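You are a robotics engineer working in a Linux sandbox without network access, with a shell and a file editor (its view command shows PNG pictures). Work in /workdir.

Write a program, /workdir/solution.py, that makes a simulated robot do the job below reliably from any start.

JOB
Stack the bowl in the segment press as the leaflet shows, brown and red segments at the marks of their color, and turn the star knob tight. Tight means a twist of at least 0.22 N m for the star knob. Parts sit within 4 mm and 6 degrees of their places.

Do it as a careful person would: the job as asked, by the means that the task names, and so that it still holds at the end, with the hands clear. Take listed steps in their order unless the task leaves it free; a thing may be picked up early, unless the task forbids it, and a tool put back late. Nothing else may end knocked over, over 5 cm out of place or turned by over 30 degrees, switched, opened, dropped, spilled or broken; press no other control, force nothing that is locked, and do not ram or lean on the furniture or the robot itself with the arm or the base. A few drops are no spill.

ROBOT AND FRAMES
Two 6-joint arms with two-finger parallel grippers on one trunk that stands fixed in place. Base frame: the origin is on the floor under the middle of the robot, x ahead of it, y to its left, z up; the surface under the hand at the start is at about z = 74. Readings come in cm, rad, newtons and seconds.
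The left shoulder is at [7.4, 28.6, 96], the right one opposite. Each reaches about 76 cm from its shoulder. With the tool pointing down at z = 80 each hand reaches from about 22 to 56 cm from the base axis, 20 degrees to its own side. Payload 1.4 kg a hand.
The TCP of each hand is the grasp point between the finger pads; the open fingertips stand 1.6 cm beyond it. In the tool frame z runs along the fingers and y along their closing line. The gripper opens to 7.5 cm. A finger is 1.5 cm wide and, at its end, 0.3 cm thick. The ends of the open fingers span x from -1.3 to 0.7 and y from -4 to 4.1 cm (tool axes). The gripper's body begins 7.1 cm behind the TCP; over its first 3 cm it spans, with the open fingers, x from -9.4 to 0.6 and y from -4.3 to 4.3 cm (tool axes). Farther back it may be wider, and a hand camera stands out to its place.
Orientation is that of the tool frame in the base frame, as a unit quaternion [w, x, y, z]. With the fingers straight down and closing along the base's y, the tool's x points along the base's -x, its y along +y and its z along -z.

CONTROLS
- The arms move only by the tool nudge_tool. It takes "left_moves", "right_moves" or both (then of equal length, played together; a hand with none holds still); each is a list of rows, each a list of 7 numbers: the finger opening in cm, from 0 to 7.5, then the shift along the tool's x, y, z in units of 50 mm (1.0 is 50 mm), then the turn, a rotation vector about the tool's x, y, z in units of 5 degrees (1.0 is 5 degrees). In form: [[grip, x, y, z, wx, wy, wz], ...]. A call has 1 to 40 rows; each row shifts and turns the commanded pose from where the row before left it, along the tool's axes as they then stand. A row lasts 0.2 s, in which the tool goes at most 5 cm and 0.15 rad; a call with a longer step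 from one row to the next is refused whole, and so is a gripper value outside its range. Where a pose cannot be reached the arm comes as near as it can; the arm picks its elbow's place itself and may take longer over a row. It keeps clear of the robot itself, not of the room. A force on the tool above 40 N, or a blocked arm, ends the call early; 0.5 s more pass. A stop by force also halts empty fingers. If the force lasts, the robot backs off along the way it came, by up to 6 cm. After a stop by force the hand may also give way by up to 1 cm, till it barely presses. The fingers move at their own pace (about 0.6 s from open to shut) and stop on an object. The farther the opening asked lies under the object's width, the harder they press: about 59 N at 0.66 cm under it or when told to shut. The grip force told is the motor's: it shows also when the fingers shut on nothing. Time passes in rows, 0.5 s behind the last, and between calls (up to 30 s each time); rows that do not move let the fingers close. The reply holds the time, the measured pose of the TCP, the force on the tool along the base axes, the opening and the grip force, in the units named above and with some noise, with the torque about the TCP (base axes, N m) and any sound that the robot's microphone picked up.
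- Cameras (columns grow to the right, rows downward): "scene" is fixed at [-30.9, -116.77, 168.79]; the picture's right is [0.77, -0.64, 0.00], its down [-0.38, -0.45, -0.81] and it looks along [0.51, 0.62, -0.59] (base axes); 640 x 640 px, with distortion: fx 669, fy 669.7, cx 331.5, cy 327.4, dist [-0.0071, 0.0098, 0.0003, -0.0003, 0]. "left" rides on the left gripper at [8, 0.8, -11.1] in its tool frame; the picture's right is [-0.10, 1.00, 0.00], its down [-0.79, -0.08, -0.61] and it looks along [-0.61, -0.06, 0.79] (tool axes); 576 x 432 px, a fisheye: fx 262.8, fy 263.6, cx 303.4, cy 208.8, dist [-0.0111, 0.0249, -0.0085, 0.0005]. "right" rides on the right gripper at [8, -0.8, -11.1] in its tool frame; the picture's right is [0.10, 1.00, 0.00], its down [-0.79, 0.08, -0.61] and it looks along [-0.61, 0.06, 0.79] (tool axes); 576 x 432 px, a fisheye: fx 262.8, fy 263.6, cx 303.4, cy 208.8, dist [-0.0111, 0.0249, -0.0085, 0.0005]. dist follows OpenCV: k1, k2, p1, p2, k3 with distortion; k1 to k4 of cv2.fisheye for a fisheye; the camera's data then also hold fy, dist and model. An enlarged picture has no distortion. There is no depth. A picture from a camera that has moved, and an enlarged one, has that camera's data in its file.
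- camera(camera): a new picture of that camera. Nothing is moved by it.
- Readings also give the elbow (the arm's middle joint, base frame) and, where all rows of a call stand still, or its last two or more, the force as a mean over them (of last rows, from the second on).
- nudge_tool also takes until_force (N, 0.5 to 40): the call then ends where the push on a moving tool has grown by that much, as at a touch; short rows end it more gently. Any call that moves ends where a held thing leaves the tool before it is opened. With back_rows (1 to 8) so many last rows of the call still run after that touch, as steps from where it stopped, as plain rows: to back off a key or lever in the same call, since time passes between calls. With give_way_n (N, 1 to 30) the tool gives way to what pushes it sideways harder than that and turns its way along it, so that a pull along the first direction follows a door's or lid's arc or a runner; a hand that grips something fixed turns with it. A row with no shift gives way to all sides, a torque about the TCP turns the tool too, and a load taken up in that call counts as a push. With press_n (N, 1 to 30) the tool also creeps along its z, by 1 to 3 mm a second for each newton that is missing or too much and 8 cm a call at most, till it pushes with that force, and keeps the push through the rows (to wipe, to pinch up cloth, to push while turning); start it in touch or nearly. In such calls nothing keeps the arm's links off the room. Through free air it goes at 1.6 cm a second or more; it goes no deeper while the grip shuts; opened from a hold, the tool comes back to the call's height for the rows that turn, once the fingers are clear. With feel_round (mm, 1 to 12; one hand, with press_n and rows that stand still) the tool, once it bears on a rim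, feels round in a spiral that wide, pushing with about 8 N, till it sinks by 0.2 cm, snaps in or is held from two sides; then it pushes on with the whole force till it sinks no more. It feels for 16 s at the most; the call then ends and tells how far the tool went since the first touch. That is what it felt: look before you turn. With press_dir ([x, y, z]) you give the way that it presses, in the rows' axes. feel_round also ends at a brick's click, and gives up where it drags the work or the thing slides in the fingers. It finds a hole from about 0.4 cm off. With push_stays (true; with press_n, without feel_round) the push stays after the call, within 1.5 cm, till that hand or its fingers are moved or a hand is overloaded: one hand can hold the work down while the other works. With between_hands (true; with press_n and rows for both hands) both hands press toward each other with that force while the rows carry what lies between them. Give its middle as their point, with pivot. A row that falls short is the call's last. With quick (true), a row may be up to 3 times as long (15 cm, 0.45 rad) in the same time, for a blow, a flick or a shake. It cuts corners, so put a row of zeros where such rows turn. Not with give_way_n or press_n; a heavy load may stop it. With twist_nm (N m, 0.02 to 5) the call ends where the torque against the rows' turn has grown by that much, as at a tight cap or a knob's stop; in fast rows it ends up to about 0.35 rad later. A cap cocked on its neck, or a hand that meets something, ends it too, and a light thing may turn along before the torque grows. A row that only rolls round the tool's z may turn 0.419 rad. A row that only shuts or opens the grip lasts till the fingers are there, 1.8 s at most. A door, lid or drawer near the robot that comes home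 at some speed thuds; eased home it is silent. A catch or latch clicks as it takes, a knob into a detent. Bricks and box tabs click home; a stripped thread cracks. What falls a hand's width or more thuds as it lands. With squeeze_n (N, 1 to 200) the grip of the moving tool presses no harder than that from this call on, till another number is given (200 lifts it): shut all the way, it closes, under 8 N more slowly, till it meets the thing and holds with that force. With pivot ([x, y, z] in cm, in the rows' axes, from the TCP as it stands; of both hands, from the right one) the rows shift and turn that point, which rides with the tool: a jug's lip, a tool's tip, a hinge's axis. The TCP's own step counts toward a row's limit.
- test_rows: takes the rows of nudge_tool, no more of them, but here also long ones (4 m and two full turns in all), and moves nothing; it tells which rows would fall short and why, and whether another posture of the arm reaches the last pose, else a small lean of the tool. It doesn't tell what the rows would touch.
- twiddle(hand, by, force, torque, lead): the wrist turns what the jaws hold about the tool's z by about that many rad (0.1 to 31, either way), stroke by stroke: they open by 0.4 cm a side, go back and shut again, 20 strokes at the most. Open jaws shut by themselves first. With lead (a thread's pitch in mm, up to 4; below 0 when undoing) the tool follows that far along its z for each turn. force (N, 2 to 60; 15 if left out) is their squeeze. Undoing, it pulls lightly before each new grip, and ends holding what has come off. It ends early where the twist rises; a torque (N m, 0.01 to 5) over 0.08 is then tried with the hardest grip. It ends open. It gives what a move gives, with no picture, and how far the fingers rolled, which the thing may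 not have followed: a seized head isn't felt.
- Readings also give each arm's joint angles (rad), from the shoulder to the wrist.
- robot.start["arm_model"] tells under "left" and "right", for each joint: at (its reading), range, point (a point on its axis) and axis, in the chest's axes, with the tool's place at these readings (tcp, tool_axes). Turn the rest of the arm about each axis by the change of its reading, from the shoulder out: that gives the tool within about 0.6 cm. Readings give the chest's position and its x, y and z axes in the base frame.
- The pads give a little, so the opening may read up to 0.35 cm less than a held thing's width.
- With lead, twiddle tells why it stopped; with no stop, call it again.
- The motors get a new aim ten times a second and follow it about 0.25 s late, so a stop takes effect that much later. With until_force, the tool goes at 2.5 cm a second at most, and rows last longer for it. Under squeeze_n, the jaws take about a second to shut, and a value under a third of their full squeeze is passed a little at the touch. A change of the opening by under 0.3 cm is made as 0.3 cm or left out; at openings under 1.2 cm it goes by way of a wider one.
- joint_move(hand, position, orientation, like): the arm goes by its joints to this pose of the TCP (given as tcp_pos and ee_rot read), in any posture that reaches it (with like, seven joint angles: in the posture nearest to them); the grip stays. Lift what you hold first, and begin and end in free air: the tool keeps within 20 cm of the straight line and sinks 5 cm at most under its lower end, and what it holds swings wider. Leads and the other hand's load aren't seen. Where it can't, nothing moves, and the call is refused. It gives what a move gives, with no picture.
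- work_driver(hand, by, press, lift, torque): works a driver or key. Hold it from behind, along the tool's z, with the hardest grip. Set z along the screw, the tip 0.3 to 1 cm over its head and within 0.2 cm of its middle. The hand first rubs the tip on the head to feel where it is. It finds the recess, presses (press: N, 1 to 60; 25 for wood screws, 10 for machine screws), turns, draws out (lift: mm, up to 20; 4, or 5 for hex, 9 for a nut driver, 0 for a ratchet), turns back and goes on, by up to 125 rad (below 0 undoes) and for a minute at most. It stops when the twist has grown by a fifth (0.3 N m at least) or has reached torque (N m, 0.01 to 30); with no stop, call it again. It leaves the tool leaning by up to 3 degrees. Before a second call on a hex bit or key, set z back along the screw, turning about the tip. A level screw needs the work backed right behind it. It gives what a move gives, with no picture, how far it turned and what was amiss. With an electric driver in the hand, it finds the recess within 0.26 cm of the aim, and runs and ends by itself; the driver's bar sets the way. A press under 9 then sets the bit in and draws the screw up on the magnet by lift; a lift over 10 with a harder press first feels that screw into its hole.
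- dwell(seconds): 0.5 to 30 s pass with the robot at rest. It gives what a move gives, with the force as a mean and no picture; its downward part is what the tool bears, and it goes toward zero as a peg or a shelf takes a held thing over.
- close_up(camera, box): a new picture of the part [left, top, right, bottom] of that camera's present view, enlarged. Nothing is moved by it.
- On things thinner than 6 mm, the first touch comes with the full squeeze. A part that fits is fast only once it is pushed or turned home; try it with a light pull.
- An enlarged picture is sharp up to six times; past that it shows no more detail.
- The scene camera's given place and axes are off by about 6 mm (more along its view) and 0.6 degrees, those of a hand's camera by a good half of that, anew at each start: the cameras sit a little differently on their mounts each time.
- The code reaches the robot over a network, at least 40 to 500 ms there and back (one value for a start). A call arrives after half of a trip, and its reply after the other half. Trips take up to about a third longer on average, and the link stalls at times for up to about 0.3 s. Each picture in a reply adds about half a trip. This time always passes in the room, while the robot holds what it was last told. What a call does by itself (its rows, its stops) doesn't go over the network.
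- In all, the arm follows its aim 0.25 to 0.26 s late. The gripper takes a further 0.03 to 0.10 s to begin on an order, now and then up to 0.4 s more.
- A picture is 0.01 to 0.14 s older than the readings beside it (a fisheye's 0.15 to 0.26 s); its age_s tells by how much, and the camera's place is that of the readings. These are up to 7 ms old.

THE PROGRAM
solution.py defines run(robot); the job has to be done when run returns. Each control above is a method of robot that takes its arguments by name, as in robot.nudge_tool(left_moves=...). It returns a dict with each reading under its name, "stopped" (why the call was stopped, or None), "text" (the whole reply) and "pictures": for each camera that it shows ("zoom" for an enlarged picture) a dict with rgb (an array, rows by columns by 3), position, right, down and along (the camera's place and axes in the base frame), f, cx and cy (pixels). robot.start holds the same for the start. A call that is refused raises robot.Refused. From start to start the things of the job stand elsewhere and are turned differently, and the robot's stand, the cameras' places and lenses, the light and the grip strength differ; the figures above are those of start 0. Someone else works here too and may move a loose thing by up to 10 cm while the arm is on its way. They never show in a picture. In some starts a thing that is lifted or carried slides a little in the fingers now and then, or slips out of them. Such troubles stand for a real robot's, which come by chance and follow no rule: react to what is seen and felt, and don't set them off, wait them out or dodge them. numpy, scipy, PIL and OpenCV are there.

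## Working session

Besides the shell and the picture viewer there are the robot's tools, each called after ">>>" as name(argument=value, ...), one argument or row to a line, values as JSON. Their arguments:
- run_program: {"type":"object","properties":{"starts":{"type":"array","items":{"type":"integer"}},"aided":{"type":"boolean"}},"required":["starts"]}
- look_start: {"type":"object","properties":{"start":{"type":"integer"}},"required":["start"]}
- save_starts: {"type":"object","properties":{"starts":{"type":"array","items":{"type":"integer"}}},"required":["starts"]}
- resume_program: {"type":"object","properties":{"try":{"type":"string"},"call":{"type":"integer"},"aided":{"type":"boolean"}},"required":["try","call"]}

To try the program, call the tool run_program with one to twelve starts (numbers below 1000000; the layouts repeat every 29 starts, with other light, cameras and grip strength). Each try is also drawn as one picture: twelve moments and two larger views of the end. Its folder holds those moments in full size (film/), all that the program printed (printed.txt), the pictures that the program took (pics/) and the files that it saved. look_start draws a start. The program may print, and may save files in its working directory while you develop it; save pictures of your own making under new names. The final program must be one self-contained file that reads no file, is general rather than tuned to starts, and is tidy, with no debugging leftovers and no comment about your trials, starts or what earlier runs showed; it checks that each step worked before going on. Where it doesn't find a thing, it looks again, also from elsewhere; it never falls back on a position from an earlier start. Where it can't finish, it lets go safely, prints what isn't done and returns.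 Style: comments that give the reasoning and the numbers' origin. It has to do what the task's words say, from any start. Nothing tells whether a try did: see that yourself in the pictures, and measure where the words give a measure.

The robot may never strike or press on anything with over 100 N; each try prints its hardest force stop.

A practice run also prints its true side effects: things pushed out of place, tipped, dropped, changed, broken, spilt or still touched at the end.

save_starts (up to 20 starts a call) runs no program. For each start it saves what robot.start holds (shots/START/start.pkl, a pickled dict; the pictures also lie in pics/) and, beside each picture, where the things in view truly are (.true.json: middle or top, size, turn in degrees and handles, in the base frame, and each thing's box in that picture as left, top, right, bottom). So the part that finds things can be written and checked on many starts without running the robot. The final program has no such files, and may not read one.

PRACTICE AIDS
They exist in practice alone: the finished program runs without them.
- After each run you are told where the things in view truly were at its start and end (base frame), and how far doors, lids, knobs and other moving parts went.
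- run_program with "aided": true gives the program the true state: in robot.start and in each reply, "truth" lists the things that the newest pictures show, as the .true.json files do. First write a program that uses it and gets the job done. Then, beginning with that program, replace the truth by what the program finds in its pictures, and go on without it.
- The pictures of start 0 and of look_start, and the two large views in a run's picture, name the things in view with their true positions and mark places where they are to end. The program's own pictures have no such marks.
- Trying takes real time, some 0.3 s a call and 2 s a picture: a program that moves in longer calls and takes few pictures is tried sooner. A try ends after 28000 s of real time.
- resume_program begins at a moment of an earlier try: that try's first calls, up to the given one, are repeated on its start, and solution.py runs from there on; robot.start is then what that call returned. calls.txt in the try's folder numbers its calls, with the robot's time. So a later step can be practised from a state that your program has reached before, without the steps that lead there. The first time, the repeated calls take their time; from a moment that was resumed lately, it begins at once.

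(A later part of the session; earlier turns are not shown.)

View /tmp/a.png

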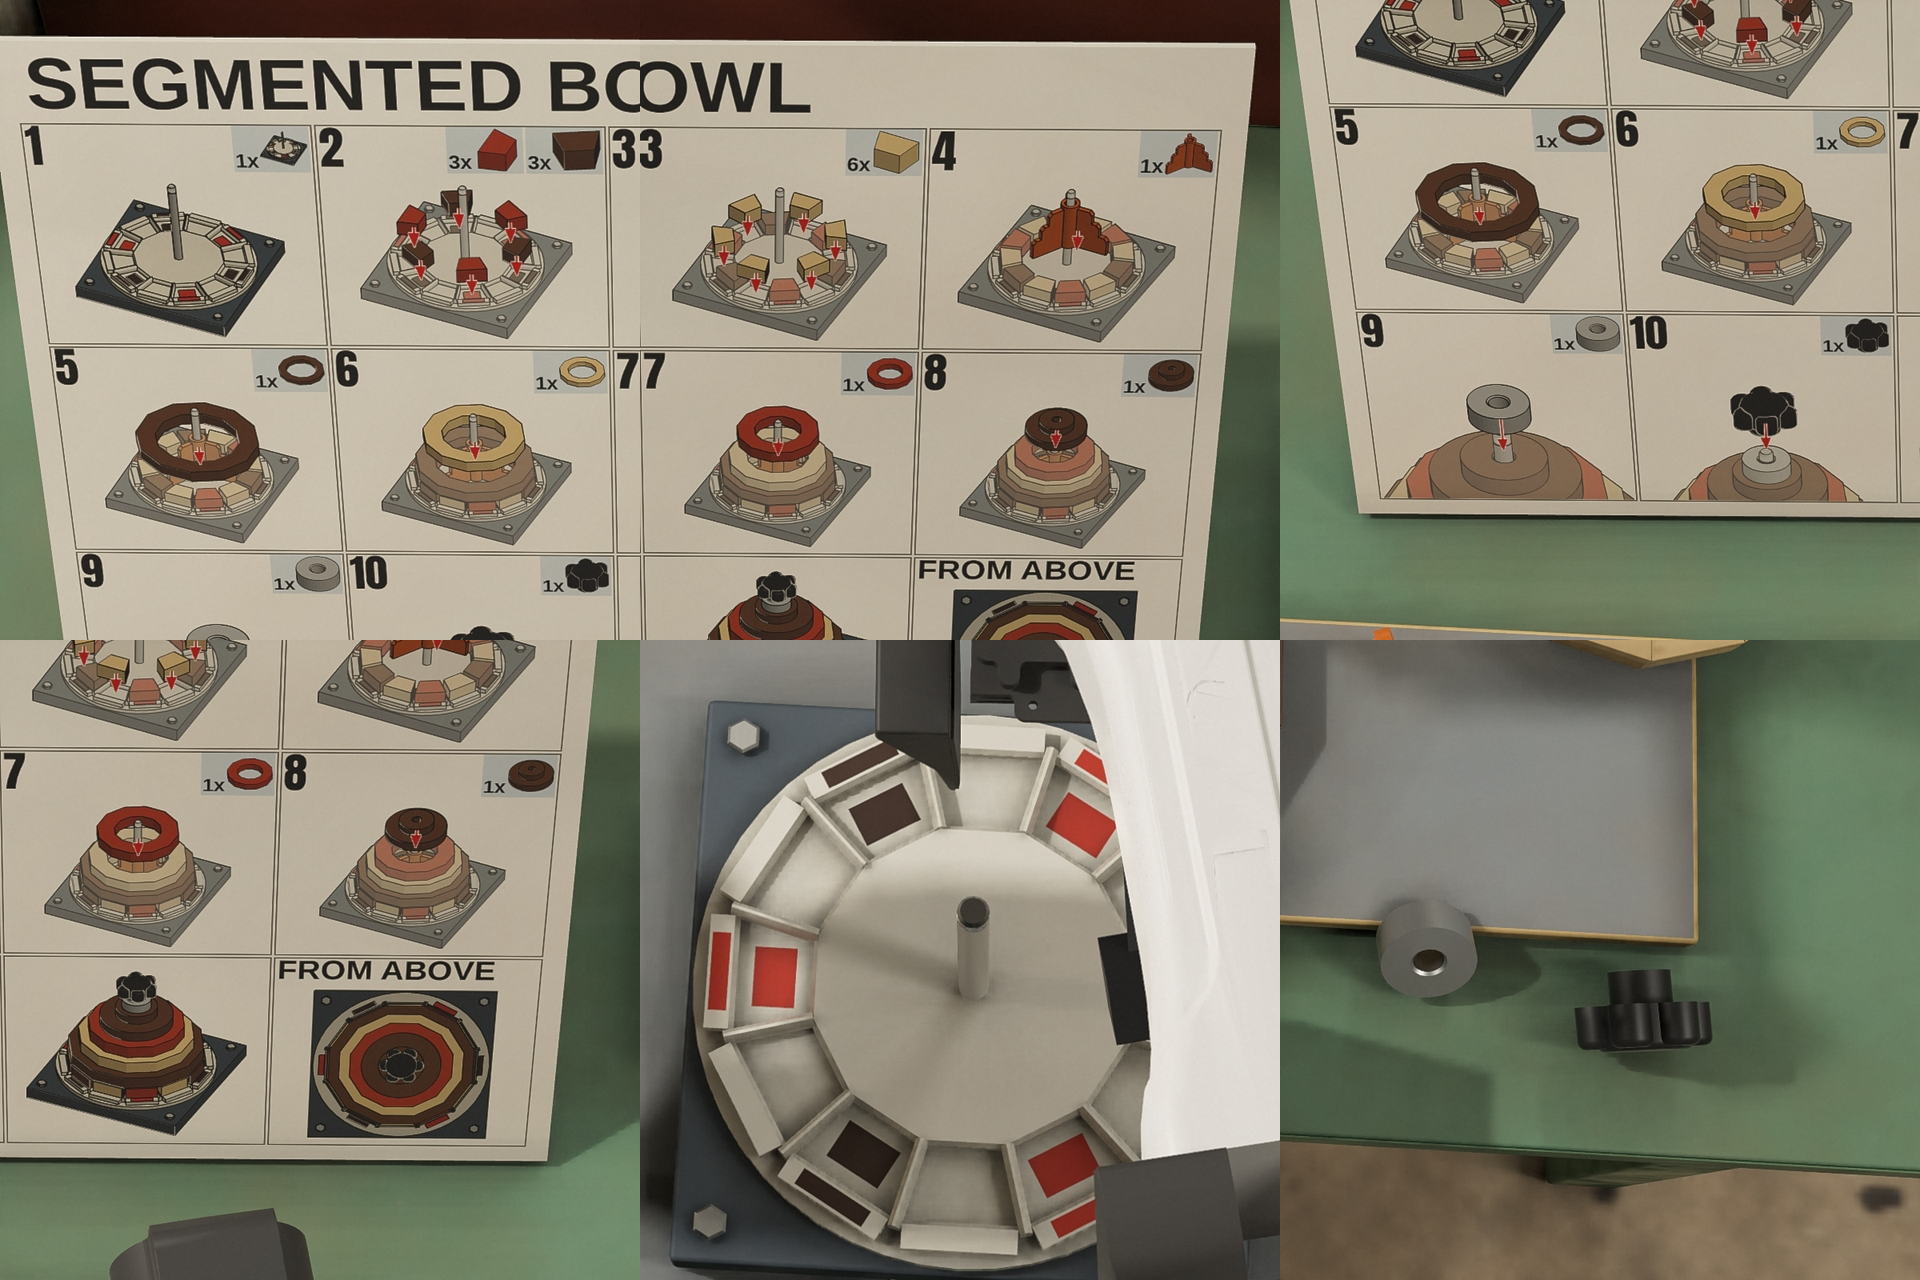

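```bash
cd /workdir && python3 - <<'EOF'
import json,pickle
for i in range(29):
    th={}
    allt=[]
    for c in ('scene','left','right'):
        t=json.load(open(f'shots/{i}/pics/000_{c}.true.json'))['things']
        for x in t:
            th[(x['name'],tuple(x['centre']))]=x
    s=pickle.load(open(f'shots/{i}/start.pkl','rb'))
    print('==',i,len(th),'L',s['left_tcp_pos'],'R',s['right_tcp_pos'],'cam',s['pictures']['scene']['position'], s['pictures']['scene']['f'], s['chest position'])
    out=[]
    for (n,c),x in th.items():
        if 'segment' in n and 'press' not in n:
            if x['tilt']>2 or abs(c[2]-76.6)>.15: out.append(f"{n[:3]} {c} y{x['yaw']} t{x['tilt']}")
        else:
            out.append(f"{n[:9]} {c} y{x['yaw']} t{x['tilt']}")
    print('   '+'; '.join(out))
EOF
```

```text
== 0 16 L [26.51, 5.93, 98.07] R [29.71, -14.98, 102.18] cam [ -30.9  -116.77  168.79] 669.0 [0.01, 0.0, 96.01]
   segment p (38.7, -20.0, 83.3) y-90.0 t0; pad (26.0, 25.8, 75.5) y-153.0 t90; centering (53.4, 2.5, 79.0) y40.0 t0; large wal (37.3, -40.0, 76.4) y-90.0 t0; middle ma (45.4, -59.5, 76.4) y-35.0 t0
== 1 16 L [26.64, 7.47, 97.94] R [23.11, -49.83, 97.59] cam [-25.88 103.61 196.79] 872.7 [0.0, -0.0, 96.01]
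   segment p (38.7, -20.0, 83.3) y-90.0 t0; map (25.6, -4.8, 75.5) y-109.0 t90; centering (53.7, 3.4, 79.0) y149.0 t0; large wal (37.3, -40.0, 76.4) y-90.0 t0; middle ma (43.5, -62.5, 76.4) y-2.0 t0
== 2 16 L [31.69, 11.59, 97.84] R [23.62, -49.16, 97.63] cam [ 10.73 -61.82 217.77] 719.3 [-0.01, -0.02, 96.01]
   segment p (38.7, -20.0, 83.3) y-90.0 t0; map (24.7, 2.8, 75.2) y73.0 t90; pad (42.8, 25.8, 75.2) y19.0 t90; centering (57.1, 3.9, 79.0) y-107.0 t0; large wal (31.1, -38.7, 76.4) y179.0 t0; middle ma (44.6, -58.6, 76.4) y-165.0 t0
== 3 16 L [26.23, 6.64, 100.4] R [32.1, -23.31, 97.79] cam [  1.21 -21.48 228.73] 797.2 [0.03, -0.01, 95.99]
   segment p (28.7, -20.0, 83.3) y-90.0 t0; pad (23.1, 27.8, 75.1) y2.0 t180; centering (51.6, 4.7, 79.0) y138.0 t0; large wal (27.3, -40.0, 76.4) y-90.0 t0; middle ma (35.1, -60.9, 76.4) y-165.0 t0
== 4 16 L [26.01, 8.14, 101.83] R [35.07, -26.02, 97.85] cam [ 16.64 -60.25 218.05] 741.0 [-0.01, 0.01, 96.0]
   segment p (38.7, -20.0, 83.3) y-90.0 t0; pad (25.8, 16.0, 75.2) y92.0 t90; centering (61.3, -3.2, 79.0) y-107.0 t0; large wal (37.3, -40.0, 76.4) y-90.0 t0; middle ma (45.0, -55.5, 76.4) y-90.0 t0
== 5 16 L [27.4, 2.81, 98.04] R [30.55, -25.14, 101.06] cam [ 29.28 132.48 180.04] 872.7 [0.02, -0.0, 96.0]
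   segment p (36.3, -21.6, 83.3) y-92.0 t0; pad (43.2, 24.2, 75.2) y-164.0 t90; centering (58.6, -3.5, 79.0) y-91.0 t0; large wal (34.3, -41.6, 76.4) y-92.0 t0; middle ma (41.5, -57.3, 76.4) y-92.0 t0
== 6 16 L [28.68, 42.33, 97.67] R [32.77, -22.53, 101.13] cam [ 17.87  10.62 194.93] 596.6 [-0.01, -0.01, 95.99]
   segment p (38.7, -20.0, 83.3) y-90.0 t0; map (25.4, -4.9, 75.2) y127.0 t90; centering (52.7, 11.9, 79.0) y-25.0 t0; large wal (37.3, -40.0, 76.4) y-90.0 t0; middle ma (49.8, -64.2, 76.2) y-115.0 t11
== 7 16 L [15.57, 53.9, 97.52] R [39.88, -30.22, 88.36] cam [ 21.45  55.78 189.37] 492.8 [-0.0, -0.02, 96.01]
   segment p (38.7, 30.0, 83.3) y-90.0 t0; pad (30.4, 74.1, 76.1) y-58.0 t33; pad (43.1, 75.1, 75.2) y-151.0 t90; centering (62.0, 63.7, 79.0) y152.0 t0; large wal (37.3, 10.0, 76.4) y-90.0 t0; middle ma (45.0, -5.5, 76.4) y-90.0 t0
== 8 16 L [28.08, 43.43, 101.37] R [23.66, -48.43, 103.04] cam [ 29.59  15.13 195.79] 569.5 [-0.0, -0.0, 96.01]
   segment p (46.9, -19.9, 83.3) y-90.0 t0; pad (38.9, 26.1, 75.2) y7.0 t90; centering (71.6, -20.1, 79.0) y179.0 t0; large wal (45.4, -39.9, 76.4) y-90.0 t0; middle ma (53.8, -61.7, 76.4) y-101.0 t0
== 9 16 L [15.61, 54.0, 97.57] R [26.91, 4.49, 98.0] cam [ 14.58  36.39 194.3 ] 594.6 [-0.01, -0.02, 96.01]
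   segment p (37.2, 32.6, 83.3) y-89.0 t0; centering (57.2, 59.8, 79.0) y7.0 t0; large wal (36.2, 12.5, 76.4) y-89.0 t0; middle ma (44.8, -6.1, 76.4) y-18.0 t0
== 10 16 L [26.39, 7.72, 97.91] R [23.99, -49.0, 97.58] cam [ 36.26  69.09 145.  ] 607.8 [-0.02, 0.0, 96.0]
   segment p (38.7, -20.0, 83.3) y-90.0 t0; map (26.1, 0.9, 75.2) y86.0 t90; pad (37.0, 25.2, 75.5) y162.0 t90; pad (50.2, 25.6, 75.2) y-8.0 t90; centering (59.3, 0.9, 79.0) y91.0 t0; large wal (37.3, -40.0, 76.4) y-90.0 t0; middle ma (45.0, -55.5, 76.4) y-90.0 t0
== 11 16 L [26.08, 7.56, 102.0] R [32.85, -22.67, 100.3] cam [  4.77 -42.9  188.36] 494.8 [0.01, 0.02, 96.0]
   segment p (38.7, -20.0, 83.3) y-90.0 t0; centering (63.2, 2.5, 79.0) y-10.0 t0; large wal (37.3, -40.0, 76.4) y-90.0 t0; middle ma (46.5, -63.7, 76.3) y-107.0 t12
== 12 16 L [26.6, 4.76, 98.02] R [30.12, -13.95, 102.18] cam [ -2.39 -14.47 186.05] 648.2 [0.0, -0.01, 96.02]
   segment p (32.9, -17.9, 83.3) y-90.0 t0; centering (50.1, 2.0, 79.0) y-92.0 t0; large wal (31.7, -37.9, 76.4) y-90.0 t0; middle ma (39.0, -58.7, 76.4) y-111.0 t0
== 13 16 L [31.98, 9.92, 98.13] R [23.83, -48.63, 97.44] cam [ 24.75 -53.75 187.31] 568.5 [0.02, -0.02, 95.99]
   segment p (38.7, -20.0, 83.3) y-90.0 t0; map (25.5, -6.3, 75.5) y-62.0 t90; pad (31.2, 25.5, 75.5) y178.0 t90; centering (58.7, 11.3, 79.0) y48.0 t0; large wal (37.3, -40.0, 76.4) y-90.0 t0; middle ma (46.0, -59.2, 76.4) y122.0 t0
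== 14 16 L [27.04, 5.18, 97.93] R [32.76, -32.88, 97.77] cam [  3.74 -28.01 223.01] 759.5 [0.01, 0.02, 96.0]
   segment p (33.7, -25.0, 83.3) y-90.0 t0; map (20.8, -11.1, 75.5) y-63.0 t90; centering (53.1, -2.7, 79.0) y136.0 t0; large wal (32.3, -45.0, 76.4) y-90.0 t0; middle ma (40.0, -60.5, 76.4) y-90.0 t0
== 15 16 L [15.74, 53.16, 99.66] R [39.84, -30.25, 88.27] cam [ 17.39  21.26 192.3 ] 474.5 [-0.01, -0.01, 96.0]
   segment p (38.7, 30.0, 83.3) y-90.0 t0; pad (46.4, 76.9, 75.2) y12.0 t90; centering (56.7, 61.0, 79.0) y-138.0 t0; large wal (37.3, 10.0, 76.4) y-90.0 t0; middle ma (45.0, -5.5, 76.4) y-90.0 t0
== 16 16 L [26.02, 7.61, 101.48] R [32.67, -22.25, 97.88] cam [  1.25 -90.37 155.17] 521.7 [-0.01, -0.01, 95.99]
   segment p (38.7, -20.0, 83.3) y-90.0 t0; map (25.9, 4.3, 75.2) y-114.0 t90; pad (25.5, 16.7, 75.5) y-112.0 t90; centering (56.7, 3.0, 79.0) y161.0 t0; large wal (29.8, -39.3, 76.4) y174.0 t0; middle ma (45.0, -55.5, 76.4) y-90.0 t0
== 17 16 L [31.73, 11.07, 97.79] R [23.38, -49.43, 97.6] cam [ -4.49 -41.86 220.54] 684.4 [0.0, 0.01, 96.01]
   segment p (38.7, -20.0, 83.3) y-90.0 t0; map (25.4, -6.3, 75.2) y93.0 t90; pad (39.2, 25.6, 75.2) y-13.0 t90; centering (53.3, 13.8, 79.0) y14.0 t0; large wal (37.3, -40.0, 76.4) y-90.0 t0; middle ma (45.0, -55.5, 76.4) y-90.0 t0
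== 18 16 L [31.76, 10.37, 97.94] R [24.61, -48.21, 97.52] cam [ 25.07 -46.09 190.62] 601.5 [-0.01, 0.0, 95.99]
   segment p (43.7, -20.0, 83.3) y-90.0 t0; map (30.7, 5.2, 75.2) y75.0 t90; pad (50.9, 26.0, 75.5) y173.0 t90; centering (60.0, 14.6, 79.0) y-176.0 t0; large wal (42.3, -40.0, 76.4) y-90.0 t0; middle ma (48.0, -64.1, 76.2) y1.0 t11
== 19 16 L [15.56, 53.89, 97.49] R [26.74, 2.78, 98.11] cam [ 27.46  63.02 192.35] 537.9 [0.01, -0.01, 95.98]
   segment p (37.0, 29.4, 83.3) y-89.0 t0; pad (36.7, 75.8, 75.2) y-3.0 t90; centering (56.6, 47.6, 79.0) y-29.0 t0; large wal (40.0, 7.1, 76.4) y-91.0 t0; middle ma (42.9, -13.4, 76.4) y10.0 t0
== 20 16 L [27.26, 3.22, 98.08] R [33.68, -27.09, 98.03] cam [  4.16 -92.18 158.98] 545.5 [-0.01, 0.0, 96.0]
   segment p (38.3, -22.6, 83.3) y-83.0 t0; centering (53.1, 2.2, 79.0) y180.0 t0; large wal (36.7, -43.7, 76.4) y-2.0 t0; middle ma (43.2, -59.4, 76.4) y-89.0 t0
== 21 16 L [25.93, 8.9, 101.24] R [31.51, -23.91, 97.92] cam [ 12.75 -33.35 190.08] 503.4 [0.01, -0.0, 96.0]
   segment p (36.0, -20.0, 83.3) y-90.0 t0; pad (25.8, 17.3, 75.2) y43.0 t90; centering (59.1, -11.1, 79.0) y-161.0 t0; large wal (37.3, -40.0, 76.4) y-90.0 t0; middle ma (44.5, -62.1, 76.4) y3.0 t0
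== 22 16 L [26.85, 6.53, 98.06] R [32.11, -23.25, 100.94] cam [  5.97 -18.26 182.88] 588.2 [0.0, -0.02, 96.0]
   segment p (38.7, -20.0, 83.3) y-90.0 t0; map (25.2, -6.5, 75.2) y-77.0 t90; wal (25.9, 7.7, 75.2) y108.0 t90; centering (61.3, 7.8, 79.0) y91.0 t0; large wal (37.3, -40.0, 76.4) y-90.0 t0; middle ma (45.0, -55.5, 76.4) y-90.0 t0
== 23 16 L [26.47, 5.76, 101.51] R [32.03, -23.39, 97.73] cam [ -5.76 -82.16 157.26] 504.1 [-0.02, -0.0, 96.0]
   segment p (38.7, -20.0, 83.3) y-90.0 t0; map (24.9, -3.5, 75.5) y-81.0 t90; map (26.3, 0.2, 75.2) y100.0 t90; pad (42.5, 24.0, 76.1) y38.0 t35; centering (57.9, 7.2, 79.0) y149.0 t0; large wal (37.3, -40.0, 76.4) y-90.0 t0; middle ma (45.0, -55.5, 76.4) y-90.0 t0
== 24 16 L [26.69, 7.02, 97.93] R [30.7, -12.71, 100.09] cam [ 32.87 -13.67 190.18] 512.0 [-0.01, 0.0, 96.01]
   segment p (43.7, -20.0, 83.3) y-90.0 t0; wal (31.1, 10.8, 75.2) y-106.0 t90; pad (31.5, 14.9, 75.2) y-95.0 t90; centering (66.3, 5.7, 79.0) y171.0 t0; large wal (42.3, -40.0, 76.4) y-90.0 t0; middle ma (49.5, -63.7, 76.3) y119.0 t12
== 25 16 L [26.7, 7.0, 97.99] R [31.06, -24.76, 97.86] cam [ 19.98 -42.3  194.58] 530.7 [-0.01, 0.01, 95.98]
   segment p (30.2, -19.5, 83.3) y173.0 t0; pad (20.4, 18.5, 75.5) y-124.0 t90; centering (53.8, 0.6, 79.0) y36.0 t0; large wal (32.3, -40.0, 76.4) y-90.0 t0; middle ma (40.0, -55.5, 76.4) y-90.0 t0
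== 26 16 L [27.15, -0.82, 98.08] R [34.11, -33.43, 97.91] cam [  9.85 -29.71 195.13] 514.7 [0.01, -0.02, 95.99]
   segment p (33.7, -25.0, 83.3) y-90.0 t0; map (20.2, -14.1, 75.2) y-29.0 t90; pad (31.4, 21.1, 75.5) y152.0 t90; centering (50.0, -2.1, 79.0) y-28.0 t0; large wal (32.3, -45.0, 76.4) y-90.0 t0; middle ma (40.0, -60.5, 76.4) y-90.0 t0
== 27 16 L [26.31, 8.46, 102.59] R [28.52, -17.21, 101.13] cam [ 28.12 133.79 185.64] 872.7 [0.0, 0.01, 95.98]
   segment p (38.7, -20.0, 83.3) y-90.0 t0; centering (52.9, 0.7, 79.0) y90.0 t0; large wal (37.3, -40.0, 76.4) y-90.0 t0; middle ma (45.0, -55.5, 76.4) y-90.0 t0
== 28 16 L [26.88, 6.22, 97.89] R [31.22, -24.23, 97.78] cam [ -4.72 -94.52 148.8 ] 514.8 [-0.0, -0.01, 96.0]
   segment p (38.7, -20.0, 83.3) y-90.0 t0; map (25.7, -2.1, 75.5) y-97.0 t90; centering (61.1, -16.6, 79.0) y-116.0 t0; large wal (37.3, -40.0, 76.4) y-90.0 t0; middle ma (44.4, -63.8, 76.3) y94.0 t12
```

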